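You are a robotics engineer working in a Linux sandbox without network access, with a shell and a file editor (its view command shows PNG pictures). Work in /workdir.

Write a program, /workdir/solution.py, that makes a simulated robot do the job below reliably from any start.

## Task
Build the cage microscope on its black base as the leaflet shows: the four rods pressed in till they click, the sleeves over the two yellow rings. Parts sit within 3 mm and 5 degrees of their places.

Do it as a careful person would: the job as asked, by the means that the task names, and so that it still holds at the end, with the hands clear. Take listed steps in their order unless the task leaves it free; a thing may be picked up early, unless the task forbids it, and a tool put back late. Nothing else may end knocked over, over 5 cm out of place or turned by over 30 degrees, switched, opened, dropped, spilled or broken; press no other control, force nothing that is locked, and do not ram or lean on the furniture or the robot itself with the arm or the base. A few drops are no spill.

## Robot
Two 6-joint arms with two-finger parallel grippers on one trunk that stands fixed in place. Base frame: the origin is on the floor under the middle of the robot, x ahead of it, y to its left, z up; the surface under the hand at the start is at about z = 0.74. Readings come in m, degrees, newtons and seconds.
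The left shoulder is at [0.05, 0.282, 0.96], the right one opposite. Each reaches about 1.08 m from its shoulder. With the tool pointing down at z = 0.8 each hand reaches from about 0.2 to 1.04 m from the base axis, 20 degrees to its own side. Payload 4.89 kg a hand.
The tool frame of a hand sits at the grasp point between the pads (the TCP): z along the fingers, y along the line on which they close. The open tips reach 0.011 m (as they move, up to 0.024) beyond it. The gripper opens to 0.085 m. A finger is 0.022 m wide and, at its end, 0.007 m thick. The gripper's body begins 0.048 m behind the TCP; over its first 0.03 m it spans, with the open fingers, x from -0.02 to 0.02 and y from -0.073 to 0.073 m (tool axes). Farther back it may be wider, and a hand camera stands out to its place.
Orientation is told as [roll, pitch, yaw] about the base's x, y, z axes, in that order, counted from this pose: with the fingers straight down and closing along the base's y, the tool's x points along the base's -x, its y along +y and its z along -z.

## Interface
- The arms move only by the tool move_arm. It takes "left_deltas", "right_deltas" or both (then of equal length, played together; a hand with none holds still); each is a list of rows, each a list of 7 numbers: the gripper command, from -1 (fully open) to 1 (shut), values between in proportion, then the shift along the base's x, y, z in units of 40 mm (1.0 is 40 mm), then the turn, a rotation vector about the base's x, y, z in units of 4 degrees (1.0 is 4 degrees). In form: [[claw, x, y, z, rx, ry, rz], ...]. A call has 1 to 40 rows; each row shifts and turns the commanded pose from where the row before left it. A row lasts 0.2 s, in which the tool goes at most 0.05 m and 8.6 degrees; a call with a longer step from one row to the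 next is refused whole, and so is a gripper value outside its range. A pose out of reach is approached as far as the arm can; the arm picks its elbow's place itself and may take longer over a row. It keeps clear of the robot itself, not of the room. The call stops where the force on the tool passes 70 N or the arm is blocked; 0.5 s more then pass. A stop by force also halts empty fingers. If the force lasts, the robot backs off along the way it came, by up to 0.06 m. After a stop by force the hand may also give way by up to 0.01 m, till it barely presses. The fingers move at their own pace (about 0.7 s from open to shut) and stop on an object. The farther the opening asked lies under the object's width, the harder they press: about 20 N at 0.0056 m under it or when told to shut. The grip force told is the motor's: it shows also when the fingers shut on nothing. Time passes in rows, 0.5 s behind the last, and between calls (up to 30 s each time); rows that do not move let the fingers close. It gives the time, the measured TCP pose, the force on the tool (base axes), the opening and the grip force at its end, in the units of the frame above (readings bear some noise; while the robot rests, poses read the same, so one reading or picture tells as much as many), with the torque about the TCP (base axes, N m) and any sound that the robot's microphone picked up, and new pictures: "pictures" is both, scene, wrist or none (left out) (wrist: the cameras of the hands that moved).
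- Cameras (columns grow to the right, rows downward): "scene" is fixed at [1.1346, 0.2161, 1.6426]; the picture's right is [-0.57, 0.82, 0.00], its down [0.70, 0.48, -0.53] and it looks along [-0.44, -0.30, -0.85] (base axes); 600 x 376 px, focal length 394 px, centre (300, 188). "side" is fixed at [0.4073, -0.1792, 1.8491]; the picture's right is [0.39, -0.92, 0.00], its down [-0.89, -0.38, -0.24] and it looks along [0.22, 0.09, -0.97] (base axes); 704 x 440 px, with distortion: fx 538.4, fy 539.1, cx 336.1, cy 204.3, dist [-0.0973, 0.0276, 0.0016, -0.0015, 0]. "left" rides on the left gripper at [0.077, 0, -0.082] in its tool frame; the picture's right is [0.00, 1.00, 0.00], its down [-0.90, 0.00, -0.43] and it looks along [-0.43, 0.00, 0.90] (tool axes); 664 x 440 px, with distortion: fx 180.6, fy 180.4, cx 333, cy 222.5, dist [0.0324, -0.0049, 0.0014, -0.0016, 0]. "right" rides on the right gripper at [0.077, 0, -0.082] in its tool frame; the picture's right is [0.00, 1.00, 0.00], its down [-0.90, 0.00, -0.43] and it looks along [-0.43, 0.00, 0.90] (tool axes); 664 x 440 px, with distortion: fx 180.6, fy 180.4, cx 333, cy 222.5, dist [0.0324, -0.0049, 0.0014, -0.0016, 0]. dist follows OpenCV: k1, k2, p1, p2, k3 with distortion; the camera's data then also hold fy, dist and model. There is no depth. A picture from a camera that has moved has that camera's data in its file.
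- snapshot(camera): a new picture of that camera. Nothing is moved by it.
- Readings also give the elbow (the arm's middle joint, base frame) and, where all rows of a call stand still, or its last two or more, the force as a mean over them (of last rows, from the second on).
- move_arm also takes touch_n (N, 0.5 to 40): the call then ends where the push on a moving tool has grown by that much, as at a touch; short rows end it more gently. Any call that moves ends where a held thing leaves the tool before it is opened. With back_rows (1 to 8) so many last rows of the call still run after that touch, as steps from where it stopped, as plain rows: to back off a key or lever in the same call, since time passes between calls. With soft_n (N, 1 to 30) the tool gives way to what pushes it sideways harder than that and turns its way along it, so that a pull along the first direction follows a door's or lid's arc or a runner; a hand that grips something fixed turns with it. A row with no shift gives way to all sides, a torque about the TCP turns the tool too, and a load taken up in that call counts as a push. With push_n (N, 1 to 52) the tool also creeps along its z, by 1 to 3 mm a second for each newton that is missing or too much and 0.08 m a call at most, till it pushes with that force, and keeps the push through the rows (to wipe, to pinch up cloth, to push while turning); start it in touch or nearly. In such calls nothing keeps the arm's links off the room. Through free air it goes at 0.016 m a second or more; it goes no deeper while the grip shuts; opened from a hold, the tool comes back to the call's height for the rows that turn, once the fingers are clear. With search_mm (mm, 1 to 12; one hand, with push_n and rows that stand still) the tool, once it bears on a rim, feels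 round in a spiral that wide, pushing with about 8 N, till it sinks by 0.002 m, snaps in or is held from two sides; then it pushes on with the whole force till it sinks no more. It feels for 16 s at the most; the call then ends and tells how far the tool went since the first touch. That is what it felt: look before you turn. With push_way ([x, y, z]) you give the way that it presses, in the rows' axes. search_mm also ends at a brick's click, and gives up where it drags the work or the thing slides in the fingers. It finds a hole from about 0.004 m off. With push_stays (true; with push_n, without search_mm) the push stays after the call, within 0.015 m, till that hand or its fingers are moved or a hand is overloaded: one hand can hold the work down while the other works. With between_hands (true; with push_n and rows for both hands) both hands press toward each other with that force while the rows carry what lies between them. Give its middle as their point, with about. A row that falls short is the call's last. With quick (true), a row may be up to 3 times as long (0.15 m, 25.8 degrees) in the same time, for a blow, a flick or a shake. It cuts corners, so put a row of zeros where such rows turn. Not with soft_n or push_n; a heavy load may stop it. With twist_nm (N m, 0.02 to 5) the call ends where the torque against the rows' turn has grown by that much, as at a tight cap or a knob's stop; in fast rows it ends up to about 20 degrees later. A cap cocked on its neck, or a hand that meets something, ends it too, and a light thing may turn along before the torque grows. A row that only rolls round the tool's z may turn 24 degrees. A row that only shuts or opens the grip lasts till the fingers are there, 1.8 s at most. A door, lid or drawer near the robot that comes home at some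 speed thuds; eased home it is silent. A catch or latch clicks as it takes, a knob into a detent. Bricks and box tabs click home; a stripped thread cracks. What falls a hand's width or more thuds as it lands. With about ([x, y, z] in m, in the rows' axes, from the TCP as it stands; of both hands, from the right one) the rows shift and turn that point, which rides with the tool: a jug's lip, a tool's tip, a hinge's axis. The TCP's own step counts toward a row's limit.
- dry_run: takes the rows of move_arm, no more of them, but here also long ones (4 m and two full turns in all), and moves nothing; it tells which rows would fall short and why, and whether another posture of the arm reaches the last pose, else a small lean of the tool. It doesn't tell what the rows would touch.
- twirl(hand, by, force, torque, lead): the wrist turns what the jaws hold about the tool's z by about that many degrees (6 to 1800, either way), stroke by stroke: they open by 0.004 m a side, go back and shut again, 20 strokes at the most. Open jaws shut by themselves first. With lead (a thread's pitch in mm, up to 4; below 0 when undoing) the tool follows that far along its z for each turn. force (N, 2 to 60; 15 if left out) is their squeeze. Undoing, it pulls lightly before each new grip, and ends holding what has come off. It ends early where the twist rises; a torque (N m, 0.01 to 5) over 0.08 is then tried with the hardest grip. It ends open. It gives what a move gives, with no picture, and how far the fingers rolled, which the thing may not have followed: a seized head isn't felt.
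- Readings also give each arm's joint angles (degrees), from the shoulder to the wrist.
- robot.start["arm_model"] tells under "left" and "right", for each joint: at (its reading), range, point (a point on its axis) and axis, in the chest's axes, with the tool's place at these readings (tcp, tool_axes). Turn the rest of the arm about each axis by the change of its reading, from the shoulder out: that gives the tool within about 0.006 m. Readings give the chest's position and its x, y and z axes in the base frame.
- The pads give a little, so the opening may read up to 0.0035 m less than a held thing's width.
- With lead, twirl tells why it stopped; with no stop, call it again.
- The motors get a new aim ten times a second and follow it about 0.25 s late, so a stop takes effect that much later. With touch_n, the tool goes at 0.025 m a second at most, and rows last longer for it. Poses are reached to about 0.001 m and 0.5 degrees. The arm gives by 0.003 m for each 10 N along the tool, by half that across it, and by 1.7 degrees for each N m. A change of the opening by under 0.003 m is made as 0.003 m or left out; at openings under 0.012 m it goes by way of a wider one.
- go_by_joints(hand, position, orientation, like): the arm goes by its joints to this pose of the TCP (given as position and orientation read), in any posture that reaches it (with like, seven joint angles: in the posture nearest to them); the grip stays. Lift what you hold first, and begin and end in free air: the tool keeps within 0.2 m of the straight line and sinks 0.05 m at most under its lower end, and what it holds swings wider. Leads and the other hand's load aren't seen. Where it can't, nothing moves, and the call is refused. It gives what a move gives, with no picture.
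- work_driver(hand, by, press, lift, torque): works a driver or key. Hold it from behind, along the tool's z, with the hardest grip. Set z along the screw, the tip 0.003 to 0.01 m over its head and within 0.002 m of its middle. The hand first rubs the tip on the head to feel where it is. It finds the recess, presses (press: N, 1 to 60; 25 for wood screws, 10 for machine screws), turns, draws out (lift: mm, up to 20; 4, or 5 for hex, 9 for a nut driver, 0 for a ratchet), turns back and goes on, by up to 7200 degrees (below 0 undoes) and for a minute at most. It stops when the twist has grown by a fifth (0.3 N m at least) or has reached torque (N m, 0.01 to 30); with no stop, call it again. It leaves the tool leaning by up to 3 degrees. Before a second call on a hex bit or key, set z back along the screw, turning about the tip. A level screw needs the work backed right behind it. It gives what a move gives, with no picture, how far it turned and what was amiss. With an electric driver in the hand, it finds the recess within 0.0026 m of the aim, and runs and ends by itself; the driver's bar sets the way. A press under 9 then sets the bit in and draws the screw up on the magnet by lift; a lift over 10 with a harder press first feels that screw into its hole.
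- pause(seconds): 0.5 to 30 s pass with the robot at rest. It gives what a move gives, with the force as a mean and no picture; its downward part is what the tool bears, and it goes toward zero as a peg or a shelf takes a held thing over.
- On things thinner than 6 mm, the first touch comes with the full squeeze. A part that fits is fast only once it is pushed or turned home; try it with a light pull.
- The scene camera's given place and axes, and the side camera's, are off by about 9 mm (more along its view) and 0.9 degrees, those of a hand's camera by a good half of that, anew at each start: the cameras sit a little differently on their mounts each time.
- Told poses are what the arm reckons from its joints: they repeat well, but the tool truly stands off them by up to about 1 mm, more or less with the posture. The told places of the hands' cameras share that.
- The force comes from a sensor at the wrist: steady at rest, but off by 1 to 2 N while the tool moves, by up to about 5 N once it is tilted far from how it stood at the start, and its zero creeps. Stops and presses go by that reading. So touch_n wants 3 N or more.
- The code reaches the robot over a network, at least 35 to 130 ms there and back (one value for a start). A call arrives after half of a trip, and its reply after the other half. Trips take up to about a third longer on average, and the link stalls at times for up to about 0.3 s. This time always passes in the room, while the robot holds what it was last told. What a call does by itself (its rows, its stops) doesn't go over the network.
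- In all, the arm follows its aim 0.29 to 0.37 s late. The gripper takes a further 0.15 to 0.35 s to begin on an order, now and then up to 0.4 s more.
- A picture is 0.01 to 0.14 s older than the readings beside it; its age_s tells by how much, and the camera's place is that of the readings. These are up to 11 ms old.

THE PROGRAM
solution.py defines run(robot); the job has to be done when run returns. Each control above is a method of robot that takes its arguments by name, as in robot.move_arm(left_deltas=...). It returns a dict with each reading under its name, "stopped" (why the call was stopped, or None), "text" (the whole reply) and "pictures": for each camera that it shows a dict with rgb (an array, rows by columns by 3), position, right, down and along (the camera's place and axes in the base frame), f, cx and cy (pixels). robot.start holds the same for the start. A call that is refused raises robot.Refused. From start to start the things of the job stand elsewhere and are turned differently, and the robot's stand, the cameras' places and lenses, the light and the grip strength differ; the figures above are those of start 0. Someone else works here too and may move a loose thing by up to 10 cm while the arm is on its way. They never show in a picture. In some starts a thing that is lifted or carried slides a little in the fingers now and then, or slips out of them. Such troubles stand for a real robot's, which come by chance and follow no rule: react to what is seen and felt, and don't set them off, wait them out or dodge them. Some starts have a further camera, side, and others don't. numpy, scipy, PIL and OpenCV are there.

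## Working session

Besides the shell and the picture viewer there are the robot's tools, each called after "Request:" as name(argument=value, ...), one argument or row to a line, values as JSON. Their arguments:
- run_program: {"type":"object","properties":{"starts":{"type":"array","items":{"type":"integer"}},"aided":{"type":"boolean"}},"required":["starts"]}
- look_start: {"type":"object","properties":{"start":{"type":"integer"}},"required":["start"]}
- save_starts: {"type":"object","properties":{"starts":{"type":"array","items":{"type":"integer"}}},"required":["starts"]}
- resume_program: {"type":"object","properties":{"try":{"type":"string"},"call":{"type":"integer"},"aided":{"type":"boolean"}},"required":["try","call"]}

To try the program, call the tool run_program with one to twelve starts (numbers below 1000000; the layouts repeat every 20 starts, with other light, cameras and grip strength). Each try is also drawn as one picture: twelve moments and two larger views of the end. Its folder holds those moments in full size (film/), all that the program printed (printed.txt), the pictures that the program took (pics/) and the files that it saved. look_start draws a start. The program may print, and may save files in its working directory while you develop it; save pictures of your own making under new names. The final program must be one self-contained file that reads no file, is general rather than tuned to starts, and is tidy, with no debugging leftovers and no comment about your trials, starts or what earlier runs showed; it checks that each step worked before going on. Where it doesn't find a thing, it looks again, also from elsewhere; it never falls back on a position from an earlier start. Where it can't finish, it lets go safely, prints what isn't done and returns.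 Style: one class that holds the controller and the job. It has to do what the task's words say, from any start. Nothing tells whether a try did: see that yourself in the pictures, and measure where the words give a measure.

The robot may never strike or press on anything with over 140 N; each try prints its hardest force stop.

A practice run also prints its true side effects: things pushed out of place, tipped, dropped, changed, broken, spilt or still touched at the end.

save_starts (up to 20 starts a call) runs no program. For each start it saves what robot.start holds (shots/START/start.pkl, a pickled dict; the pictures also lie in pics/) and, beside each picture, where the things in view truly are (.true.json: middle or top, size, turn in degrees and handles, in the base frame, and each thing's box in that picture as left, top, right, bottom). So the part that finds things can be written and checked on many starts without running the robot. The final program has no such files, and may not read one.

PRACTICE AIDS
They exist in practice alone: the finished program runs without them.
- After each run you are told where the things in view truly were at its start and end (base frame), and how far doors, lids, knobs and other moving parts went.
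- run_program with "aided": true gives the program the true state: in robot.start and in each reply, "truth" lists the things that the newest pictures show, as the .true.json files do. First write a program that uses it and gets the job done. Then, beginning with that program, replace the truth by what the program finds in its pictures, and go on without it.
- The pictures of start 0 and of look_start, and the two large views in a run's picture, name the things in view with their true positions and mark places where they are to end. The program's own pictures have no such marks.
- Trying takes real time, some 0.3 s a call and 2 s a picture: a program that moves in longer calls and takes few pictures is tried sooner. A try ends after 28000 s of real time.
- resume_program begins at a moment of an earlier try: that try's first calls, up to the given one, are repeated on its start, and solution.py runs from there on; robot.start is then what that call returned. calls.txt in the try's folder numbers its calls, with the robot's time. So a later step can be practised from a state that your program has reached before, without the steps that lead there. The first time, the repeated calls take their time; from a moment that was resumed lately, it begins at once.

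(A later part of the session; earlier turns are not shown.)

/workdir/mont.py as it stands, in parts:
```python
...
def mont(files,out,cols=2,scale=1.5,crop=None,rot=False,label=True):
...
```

View /workdir/v/b.png

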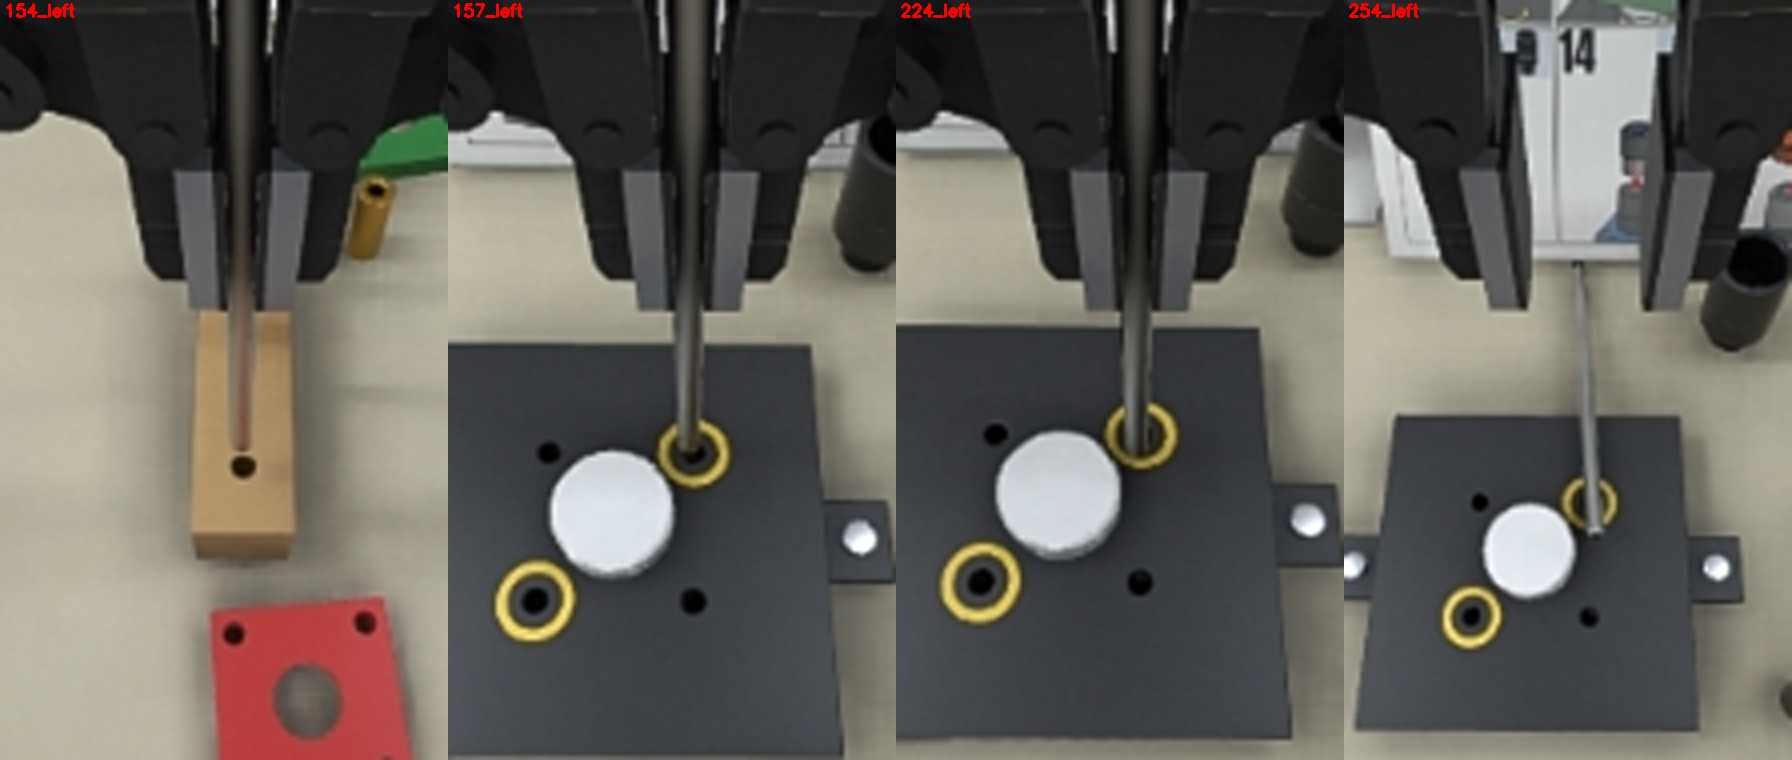

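```bash
cd /workdir; ls; ls runs; cat xp.py; cat solution.py; cat geo.py; cat cal0.py; cat cal1.py
```

```text
__pycache__
cal0.py
cal0_left.npy
cal0_right.npy
cal1.py
cal13_left.npy
cal13_right.npy
fb.py
geo.py
last.sh
m1.py
mont.py
pics
plotscan.py
runs
shots
solution.py
start0
v
xp.py
002_start0
003_start0
004_start13
005_start13
006_start13
import numpy as np, os, sys, time, pickle
from scipy.spatial.transform import Rotation as Rot
np.set_printoptions(precision=4,suppress=True,linewidth=200)
R0=np.diag([-1.,1,-1])
def RR(o): return Rot.from_euler('xyz',o,degrees=True).as_matrix()@R0
class X:
    def __init__(s,robot):
        s.r=robot; s.st=robot.start; s.g={h:1-2*min(1,robot.start[h+'_finger_gap']/0.085) if robot.start[h+'_grip_force']<5 else 1 for h in('left','right')}; s.n=0
        s.c={h:s.pose(h) for h in('left','right')}
    def pose(s,h): return np.array(s.st[h+'_position']),RR(s.st[h+'_orientation'])
    def rep(s,h,tag=''):
        r=s.st; s.n+=1
        extra=[l for l in r['text'].split('\n') if not l.startswith(('left_','right_','chest','time_s','left joints','right joints'))]
        print(s.n,tag,f"t={r['time_s']}",h,r[h+'_position'],r[h+'_orientation'],'F',r.get(h+'_mean force',r[h+'_ft_force']),'T',r[h+'_wrist_torque'],'gap',r[h+'_finger_gap'],'grip',r[h+'_grip_force'],[e[:260] for e in extra] or '')
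    def rows(s,h,rows,pics='none',tag='',**kw):
        s.st=s.r.move_arm(**{h+'_deltas':[list(map(float,x)) for x in rows]},pictures=pics,**kw); s.rep(h,tag)
        p,R=s.c[h]; a=np.array(rows,float)
        for r in a: R=Rot.from_rotvec(r[4:]*4,degrees=True).as_matrix()@R
        q=p+a[:,1:4].sum(0)*0.04; m=s.pose(h)[0]
        if s.st['stopped'] and np.linalg.norm(q-p)>0:
            d=(q-p)/np.linalg.norm(q-p); q=p+d*((m-p)@d)
        if 'push_n' in kw or 'soft_n' in kw or 'out of reach' in s.st['text']: q,R=s.pose(h)
        s.c[h]=(q,R)
        return s.st
    def go(s,h,p,o,g=None,pics='none',v=0.035,still=2,tag='',**kw):
        if g is not None: s.g[h]=g
        g=s.g[h]
        p0,Rc=s.c[h]; R=RR(o) if np.ndim(o)==1 else o
        d=np.array(p)-p0; rv=Rot.from_matrix(R@Rc.T).as_rotvec(degrees=True)
        n=int(max(1,np.ceil(np.linalg.norm(d)/v),np.ceil(np.linalg.norm(rv)/7)))
        return s.rows(h,[[g,*(d/n/0.04),*(rv/n/4)]]*n+[[g,0,0,0,0,0,0]]*still,pics,tag,**kw)
    def by(s,h,d,g=None,pics='none',v=0.035,still=2,tag='',**kw):
        if g is not None: s.g[h]=g
        g=s.g[h]; d=np.array(d,float)
        n=int(max(1,np.ceil(np.linalg.norm(d)/v)))
        return s.rows(h,[[g,*(d/n/0.04),0,0,0]]*n+[[g,0,0,0,0,0,0]]*still,pics,tag,**kw)
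    def grip(s,h,g,pics='none',tag=''):
        s.g[h]=g
        return s.rows(h,[[g,0,0,0,0,0,0]]*3,pics,tag)
    def snap(s,c):
        r=s.r.snapshot(camera=c); return r
    def look(s,h,target,dist,o,g=None,pics='wrist',tag='',up=0.0):
        R=RR(o); al=R@np.array([-0.43-0.9*up,0,0.9027-0.43*up]); al/=np.linalg.norm(al)
        p=np.array(target)-al*dist-R@np.array([0.077,0,-0.082])
        return s.go(h,p,o,g,pics,tag=tag)
def G(gap): return 1-2*gap/0.085
def tip(gap): return 0.011+np.sqrt(0.0575**2-(0.037-(0.085-gap)/2)**2)-0.044
def quiet(x,f):
    rep=x.rep; x.rep=lambda *a,**k:setattr(x,'n',x.n+1)
    try: return f()
    finally: x.rep=rep
def hop(x,h,xy,zrim,dip=0.001):
    p,R=x.c[h]; g=x.g[h]
    up=zrim+0.0012-p[2]; d=np.array(xy)-p[:2]
    rows=[[g,0,0,up/0.04,0,0,0],[g,0,0,0,0,0,0],[g,d[0]/0.04,d[1]/0.04,0,0,0,0],[g,0,0,0,0,0,0],[g,0,0,-(0.0012+dip)/0.08,0,0,0],[g,0,0,-(0.0012+dip)/0.08,0,0,0],[g,0,0,0,0,0,0],[g,0,0,0,0,0,0]]
    quiet(x,lambda:x.rows(h,rows))
    return x.pose(h)[0],np.array(x.st[h+'_mean force'])
def scan(x,h,c,zrim,n=3,step=0.0004,name='',dip=0.0012):
    L=[]
    for i in range(-n,n+1):
        for j in range(-n,n+1):
            if i*i+j*j>n*n+1: continue
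            q,F=hop(x,h,np.array(c)+step*np.array([i,j if i%2 else -j]),zrim,dip)
            L.append([*(x.c[h][0][:2]-c)*1e3,*(q[:2]-c)*1e3,(q[2]-zrim)*1e3,*F,*x.st[h+'_orientation']])
    L=np.array(L); np.save(name+'.npy',L)
    ok=L[:,4]<-0.55
    print('SCAN',name,len(L),ok.sum(),L[ok,2:4].mean(0) if ok.any() else None)
    return (np.array(c)+L[ok,2:4].mean(0)/1e3) if ok.any() else None
def settle(x,h,xy,tol=0.00015):
    for k in range(12):
        e=np.array(xy)-x.pose(h)[0][:2]
        if np.linalg.norm(e)<tol: break
        quiet(x,lambda:x.by(h,[*e,0],still=1))
    print('settle',k,e*1e3)
import sys; sys.path.insert(0,'/workdir')
from xp import *
def run(robot):
    x=X(robot)
    B=np.array([0.615,-0.020,0.76])
    x.go('left',[0.50,0.35,1.05],[0,0,0])
    h='right'
    for name,p,d,zt,zrim in (('lamp puck',[0.714,-0.252],0.024,0.7505,0.02),('opal diffuser',[0.443,-0.139],0.031,0.742,0.038)):
        z=zt+tip(d)
        x.go(h,[*p,0.86],[0,0,0],g=G(d+0.012))
        x.go(h,[*p,z+0.03],[0,0,0],pics='wrist')
        p=[t for t in x.st['truth'] if t['name']==name][0]['centre'][:2]; print(p)
        x.go(h,[*p,z+0.03],[0,0,0],pics='wrist')
        x.go(h,[*p,z],[0,0,0])
        x.grip(h,1,tag=name)
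        z=x.pose(h)[0][2]
        x.go(h,[*p,0.86],[0,0,0])
        x.go(h,[B[0],B[1],0.86],[0,0,0])
        x.go(h,[B[0],B[1],z+zrim+0.004],[0,0,0],pics='wrist')
        c=scan(x,h,B[:2],z+zrim,name=name[:4])
        x.by(h,[0,0,0.003],pics='wrist')
        if c is not None: settle(x,h,c)
        x.by(h,[0,0,-0.02],v=0.001,touch_n=5,still=0,tag='down')
        x.grip(h,G(d+0.01))
        x.go(h,[B[0],B[1],0.86],[0,0,0],pics='wrist')
    x.go(h,[0.5,-0.35,1.0],[0,0,0])
    h='left'
    for k,(dx,dy) in enumerate(((0.02,-0.02),)):
        p=[0.6048+(k-1.5)*0.045,0.2805]
        z=0.82+tip(0.006)
        x.go(h,[*p,0.93],[0,0,0],g=G(0.025),pics='wrist')
        x.go(h,[*p,z],[0,0,0])
        x.grip(h,1,tag='rod')
        z=x.pose(h)[0][2]
        x.go(h,[*p,z+0.05],[0,0,0],v=0.015,pics='wrist')
        q=B[:2]+[dx,dy]
        x.go(h,[*q,0.93],[0,0,0])
        x.go(h,[*(q+[0.005,0]),z+0.02],[0,0,0],pics='wrist')
        x.by(h,[0,0,-0.02],v=0.001,touch_n=3,still=0)
        zr=x.pose(h)[0][2]
        c=scan(x,h,q,zr,n=4,name='rod')
        x.by(h,[0,0,0.003],pics='wrist')
        settle(x,h,c)
        x.by(h,[0,0,-0.02],v=0.001,touch_n=5,still=0,tag='down')
        for j in range(14):
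            x.by(h,[0,0,-0.002],still=2)
            if x.st[h+'_mean force'][2]>45: break
        x.grip(h,G(0.02))
        x.go(h,[*q,0.93],[0,0,0],pics='wrist')
import numpy as np, cv2, json, pickle
from scipy.spatial.transform import Rotation as Rot
def load(path):
    c=json.load(open(path.replace('.png','.json')))
    c={k:(np.array(v) if isinstance(v,list) else v) for k,v in c.items()}
    c['rgb']=cv2.imread(path)[:,:,::-1].copy()
    return c
def K(c): return np.array([[c['f'],0,c['cx']],[0,c.get('fy',c['f']),c['cy']],[0,0,1.]])
def D(c): return np.array(c.get('dist',np.zeros(5)),float)
def Rm(c): return np.array([c['right'],c['down'],c['along']],float)
def ray(c,uv):
    p=cv2.undistortPointsIter(np.array(uv,float).reshape(-1,1,2),K(c),D(c),None,None,(3,50,1e-9)).reshape(-1,2)
    d=np.c_[p,np.ones(len(p))]@Rm(c)
    return d/np.linalg.norm(d,axis=1,keepdims=True)
def onz(c,uv,z):
    d=ray(c,uv); return c['position']+d*((z-c['position'][2])/d[:,2:3])
def proj(c,P):
    q=(np.array(P,float).reshape(-1,3)-c['position'])@Rm(c).T
    return cv2.projectPoints(q,np.zeros(3),np.zeros(3),K(c),D(c))[0].reshape(-1,2)
def tri(obs):
    A=np.zeros((3,3));b=np.zeros(3)
    for c,uv in obs:
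        d=ray(c,uv)[0];M=np.eye(3)-np.outer(d,d);A+=M;b+=M@c['position']
    return np.linalg.solve(A,b)
from geo import *
from scipy.optimize import least_squares
from scipy.ndimage import map_coordinates
import glob
np.set_printoptions(precision=4,suppress=True,linewidth=200)
def corr(c,x):
    c=dict(c); M=Rm(c); c['position']=c['position']+x[:3]@M
    M=Rot.from_rotvec(x[3:6]).as_matrix().T@M
    c['right'],c['down'],c['along']=M; return c
def ring_pts(c,guess):
    im=c['rgb'].astype(float); Y=np.minimum(im[...,0],im[...,1])-im[...,2]
    ctr=guess.copy()
    for it in range(4):
        a=np.linspace(0,2*np.pi,36,endpoint=False); r=np.linspace(0.003,0.0145 if it<2 else 0.012,50)
        P=ctr+np.stack([np.outer(np.cos(a),r),np.outer(np.sin(a),r),np.zeros((36,50))],-1)
        uv=proj(c,P.reshape(-1,3)); v=map_coordinates(Y,uv.T[::-1],order=1).reshape(36,50)
        w=np.clip(v-0.3*v.max(1,keepdims=True),0,None)**1
        q=(P*w[...,None]).sum(1)/w.sum(1)[:,None]
        ok=v.max(1)>40
        ctr=q[ok].mean(0)
    return proj(c,q[ok]),ok.mean()
if __name__=='__main__':
  for hand,fs in (('right',sorted(glob.glob('runs/003_start0/pics/*right.png'))[1:11]),('left',sorted(glob.glob('runs/003_start0/pics/*left.png'))[1:11])):
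    cs=[load(f) for f in fs]; obs=[]
    for c in cs:
        im=c['rgb'].astype(float); Y=np.minimum(im[...,0],im[...,1])-im[...,2]
        o=[]
        for g in ([0.796,-0.139,0.76],[0.756,-0.099,0.76]):
            g=np.array(g); best=None
            a=np.linspace(0,6.28,24)
            for dx in np.arange(-.008,.0081,.001):
              for dy in np.arange(-.008,.0081,.001):
                uv=proj(c,g+[dx,dy,0]+0.0085*np.c_[np.cos(a),np.sin(a),0*a]); sc=map_coordinates(Y,uv.T[::-1],order=1).mean()
                if best is None or sc>best[0]: best=(sc,g+[dx,dy,0])
            o.append(ring_pts(c,best[1])[0])
        obs.append(o)
    def res(x,per=False):
        out=[]
        for c,o in zip(cs,obs):
            cc=corr(c,x[:6])
            for k in range(2):
                q=onz(cc,o[k],x[10]); d=q[:,:2]-x[6+2*k:8+2*k]
                out.append(d.mean(0)*1e3 if per else (np.linalg.norm(d,axis=1)-x[11])*1e3)
        return np.concatenate(out)
    r=least_squares(res,np.r_[np.zeros(6),0.796,-0.139,0.756,-0.099,0.76,0.0085],x_scale=1e-3)
    cov=np.linalg.inv(r.jac.T@r.jac)*np.mean(r.fun**2)*18
    print(hand,'cam mm/mrad',r.x[:6]*1e3,r.x[6:],'rms',np.sqrt(np.mean(r.fun**2)),'pitch',np.linalg.norm(r.x[6:8]-r.x[8:10])/2**.5); print('sd',np.sqrt(np.diag(cov))*1e3)
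    print(res(r.x,True).reshape(-1,4))
    np.save(f'cal0_{hand}.npy',r.x[:6])
from cal0 import *
import sys
def calib(cs,B):
    obs=[]
    for c in cs:
        im=c['rgb'].astype(float); Y=np.minimum(im[...,0],im[...,1])-im[...,2]
        o=[];a=np.linspace(0,6.28,24); circ=0.0083*np.c_[np.cos(a),np.sin(a),0*a]
        G=np.array([[B[0]+.02,B[1]-.02,.76],[B[0]-.02,B[1]+.02,.76]])
        g=np.arange(-.018,.0181,.001); dd=np.stack(np.meshgrid(g,g,[0]),-1).reshape(-1,3)
        P=dd[:,None,:]+(G[:,None]+circ).reshape(-1,3)[None]
        sc=map_coordinates(Y,proj(c,P.reshape(-1,3)).T[::-1],order=1).reshape(len(dd),-1).mean(1)
        for g in G: o.append(ring_pts(c,g+dd[sc.argmax()])[0])
        obs.append(o)
    def res(x,per=False):
        out=[]
        for c,o in zip(cs,obs):
            cc=corr(c,x[:6])
            for k,sg in enumerate((1,-1)):
                ctr=x[6:8]+sg*0.02*2**.5*np.array([np.cos(x[9]-np.pi/4),np.sin(x[9]-np.pi/4)])
                q=onz(cc,o[k],x[8]); d=q[:,:2]-ctr
                out.append(d.mean(0)*1e3 if per else (np.linalg.norm(d,axis=1)-x[10])*1e3)
        return np.concatenate(out)
    r=least_squares(res,np.r_[np.zeros(6),B[0],B[1],0.76,0,0.0085],x_scale=1e-3)
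    cov=np.linalg.inv(r.jac.T@r.jac)*np.mean(r.fun**2)*18
    print('cam mm/mrad',r.x[:6]*1e3,r.x[6:],'rms',np.sqrt(np.mean(r.fun**2))); print('sd',np.sqrt(np.diag(cov))*1e3)
    print(res(r.x,True).reshape(-1,4).round(2))
    return r.x
if __name__=='__main__':
  for hand in ('right','left'):
    cs=[load(f) for f in sorted(glob.glob(f'runs/004_start13/pics/*{hand}.png'))[1:10]]
    np.save(f'cal13_{hand}.npy',calib(cs,[0.611,-0.018])[:6])
```

View /workdir/start0/pics/000_scene.png

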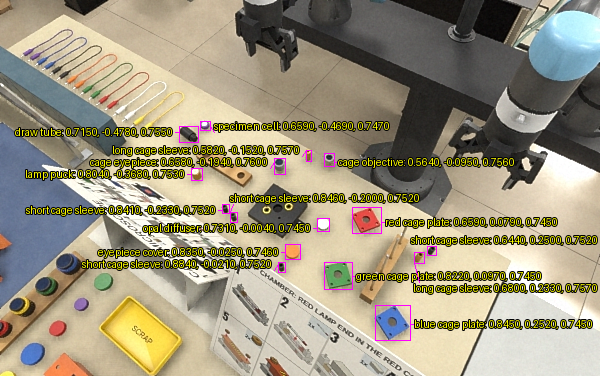

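```bash
cd /workdir; ls -t v | head -70; ls runs/002_start0/pics | head -80; cat m1.py mont.py last.sh
```

```text
b.png
a.png
side1.png
side0.png
000_left.json
000_left.png
000_right.json
000_right.png
000_scene.json
000_scene.png
000_side.json
000_side.png
001_right.json
001_right.png
002_right.json
002_right.png
003_right.json
003_right.png
005_right.json
005_right.png
006_right.json
006_right.png
007_right.json
007_right.png
009_right.json
009_right.png
010_right.json
010_right.png
011_right.json
011_right.png
013_right.json
013_right.png
014_right.json
014_right.png
015_right.json
015_right.png
017_right.json
017_right.png
018_right.json
018_right.png
019_right.json
019_right.png
021_right.json
021_right.png
022_right.json
022_right.png
023_left.json
023_left.png
025_left.json
025_left.png
026_left.json
026_left.png
027_left.json
027_left.png
029_left.json
029_left.png
030_left.json
030_left.png
032_left.json
032_left.png
from cal0 import *
from mont import mont
xl=np.load('cal0_left.npy');xr=np.load('cal0_right.npy')
def L(f): return corr(load(f),xl if 'left' in f else xr)
def side(c,p,z0,z1,w=0.025,s=8000,grid=0.005):
    d=np.array(p[:2])-c['position'][:2]; d/=np.linalg.norm(d); ax=np.array([d[1],-d[0],0])
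    U,W=np.meshgrid(np.arange(-w,w,1/s),np.arange(z1,z0,-1/s))
    P=np.array([p[0],p[1],0])+U[...,None]*ax+W[...,None]*np.array([0,0,1.])
    uv=proj(c,P.reshape(-1,3)).reshape(*U.shape,2).astype(np.float32)
    im=cv2.remap(c['rgb'][:,:,::-1],uv[...,0],uv[...,1],cv2.INTER_CUBIC)
    g=int(grid*s)
    im[:,::g]=im[:,::g]*0.7+np.array([0,0,70]); im[::g]=im[::g]*0.7+np.array([0,0,70])
    return im
def top(c,p,z,w=0.025,s=8000,grid=0.005,h=None):
    h=h or w
    U,W=np.meshgrid(np.arange(w,-w,-1/s),np.arange(h,-h,-1/s))
    P=np.stack([p[0]+W,p[1]+U,U*0+z],-1)
    uv=proj(c,P.reshape(-1,3)).reshape(*U.shape,2).astype(np.float32)
    im=cv2.remap(c['rgb'][:,:,::-1],uv[...,0],uv[...,1],cv2.INTER_CUBIC)
    if grid:
        g=int(grid*s); im[:,::g]=im[:,::g]*0.7+np.array([0,0,70]); im[::g]=im[::g]*0.7+np.array([0,0,70])
    return im
import sys,cv2,numpy as np,glob
def mont(files,out,cols=2,scale=1.5,crop=None,rot=False,label=True):
    ims=[]
    for f in files:
        i=cv2.imread(f) if isinstance(f,str) else f
        if crop: i=i[crop[1]:crop[3],crop[0]:crop[2]]
        if rot: i=i[::-1,::-1]
        i=cv2.resize(i,None,fx=scale,fy=scale,interpolation=cv2.INTER_CUBIC)
        if label and isinstance(f,str): cv2.putText(i,f.split('/')[-1][:-4],(4,16),0,0.55,(0,0,255),2)
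        ims.append(i)
    h=max(i.shape[0] for i in ims);w=max(i.shape[1] for i in ims)
    ims=[np.pad(i,((0,h-i.shape[0]),(0,w-i.shape[1]),(0,0))) for i in ims]
    while len(ims)%cols: ims.append(ims[0]*0)
    cv2.imwrite(out,np.vstack([np.hstack(ims[r:r+cols]) for r in range(0,len(ims),cols)]))
f=$(ls -d /workdir/runs/* | tail -1)
sed 's/ T \[[^]]*\]//; s/(left hand): the force on the tool.*//; s/(right hand): the force on the tool.*//' $f/printed.txt
```

```bash
cd /workdir; python -c "
from mont import *
mont(sorted(glob.glob('runs/002_start0/pics/*right.png'))[1:17],'v/a.png',4,0.6)"
```

```text
(no output)
```

View /workdir/v/a.png

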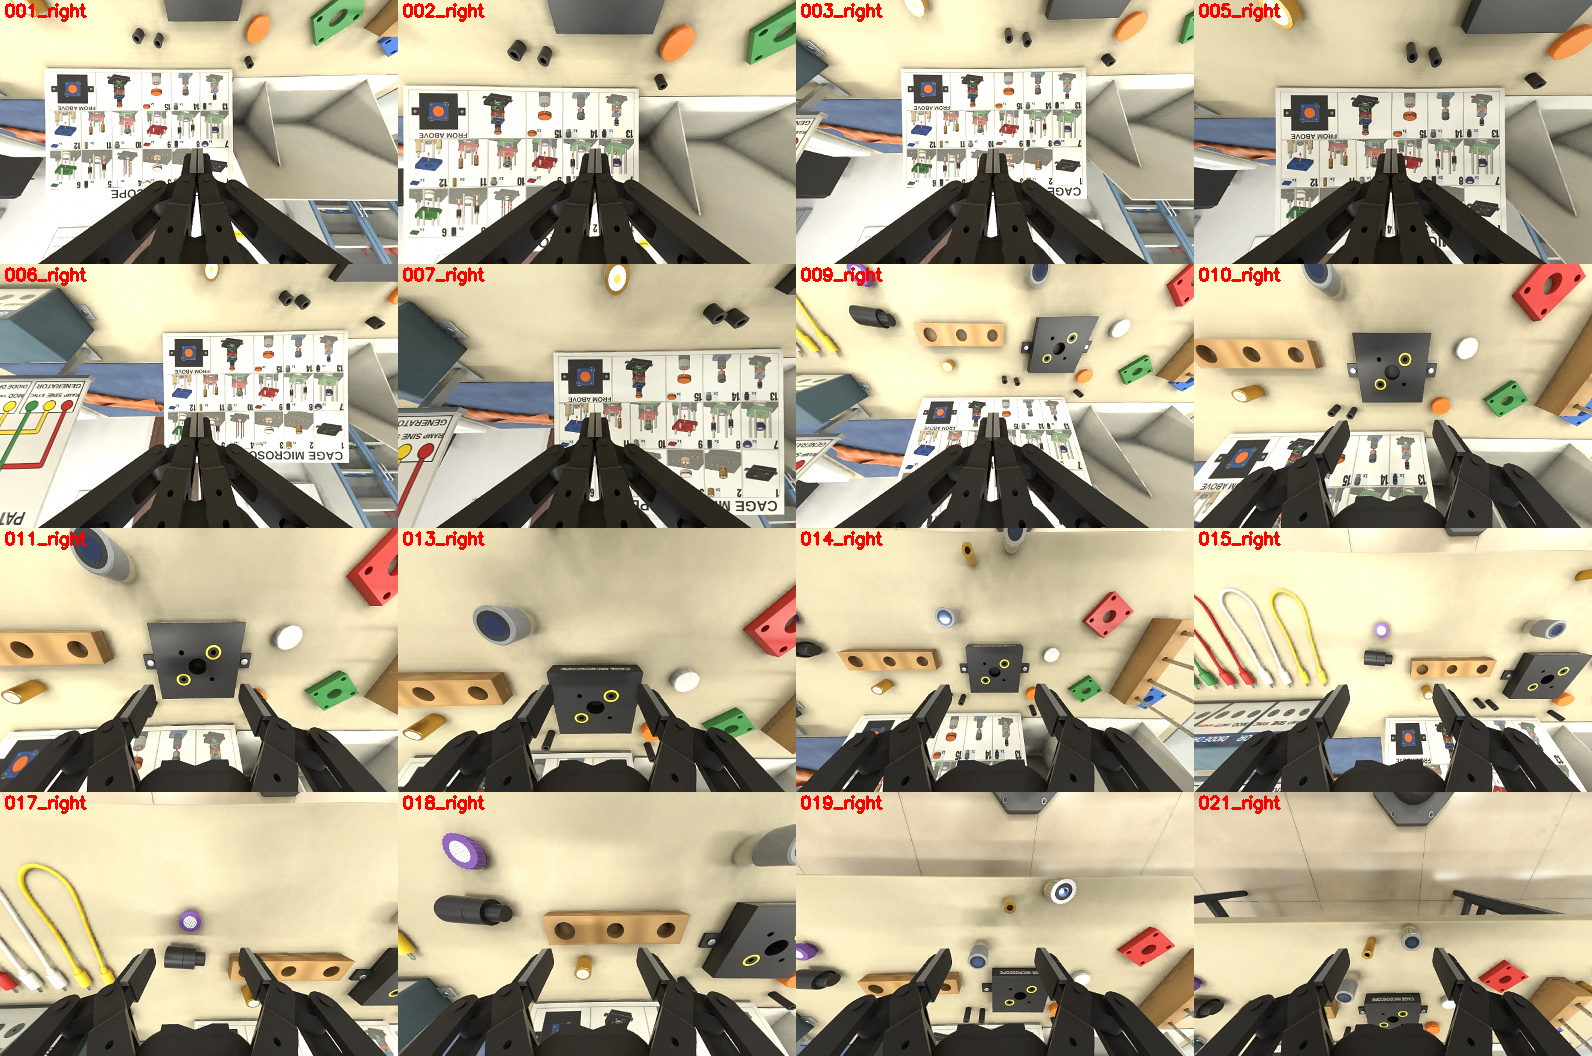

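```bash
cd /workdir; python -c "
from mont import *
a=cv2.imread('runs/002_start0/pics/007_right.png')[130:400,250:664][::-1,::-1]
b=cv2.imread('runs/002_start0/pics/002_right.png')[130:400,0:414][::-1,::-1]
mont([a,b],'v/a.png',1,3)"
```

```text
(no output)
```

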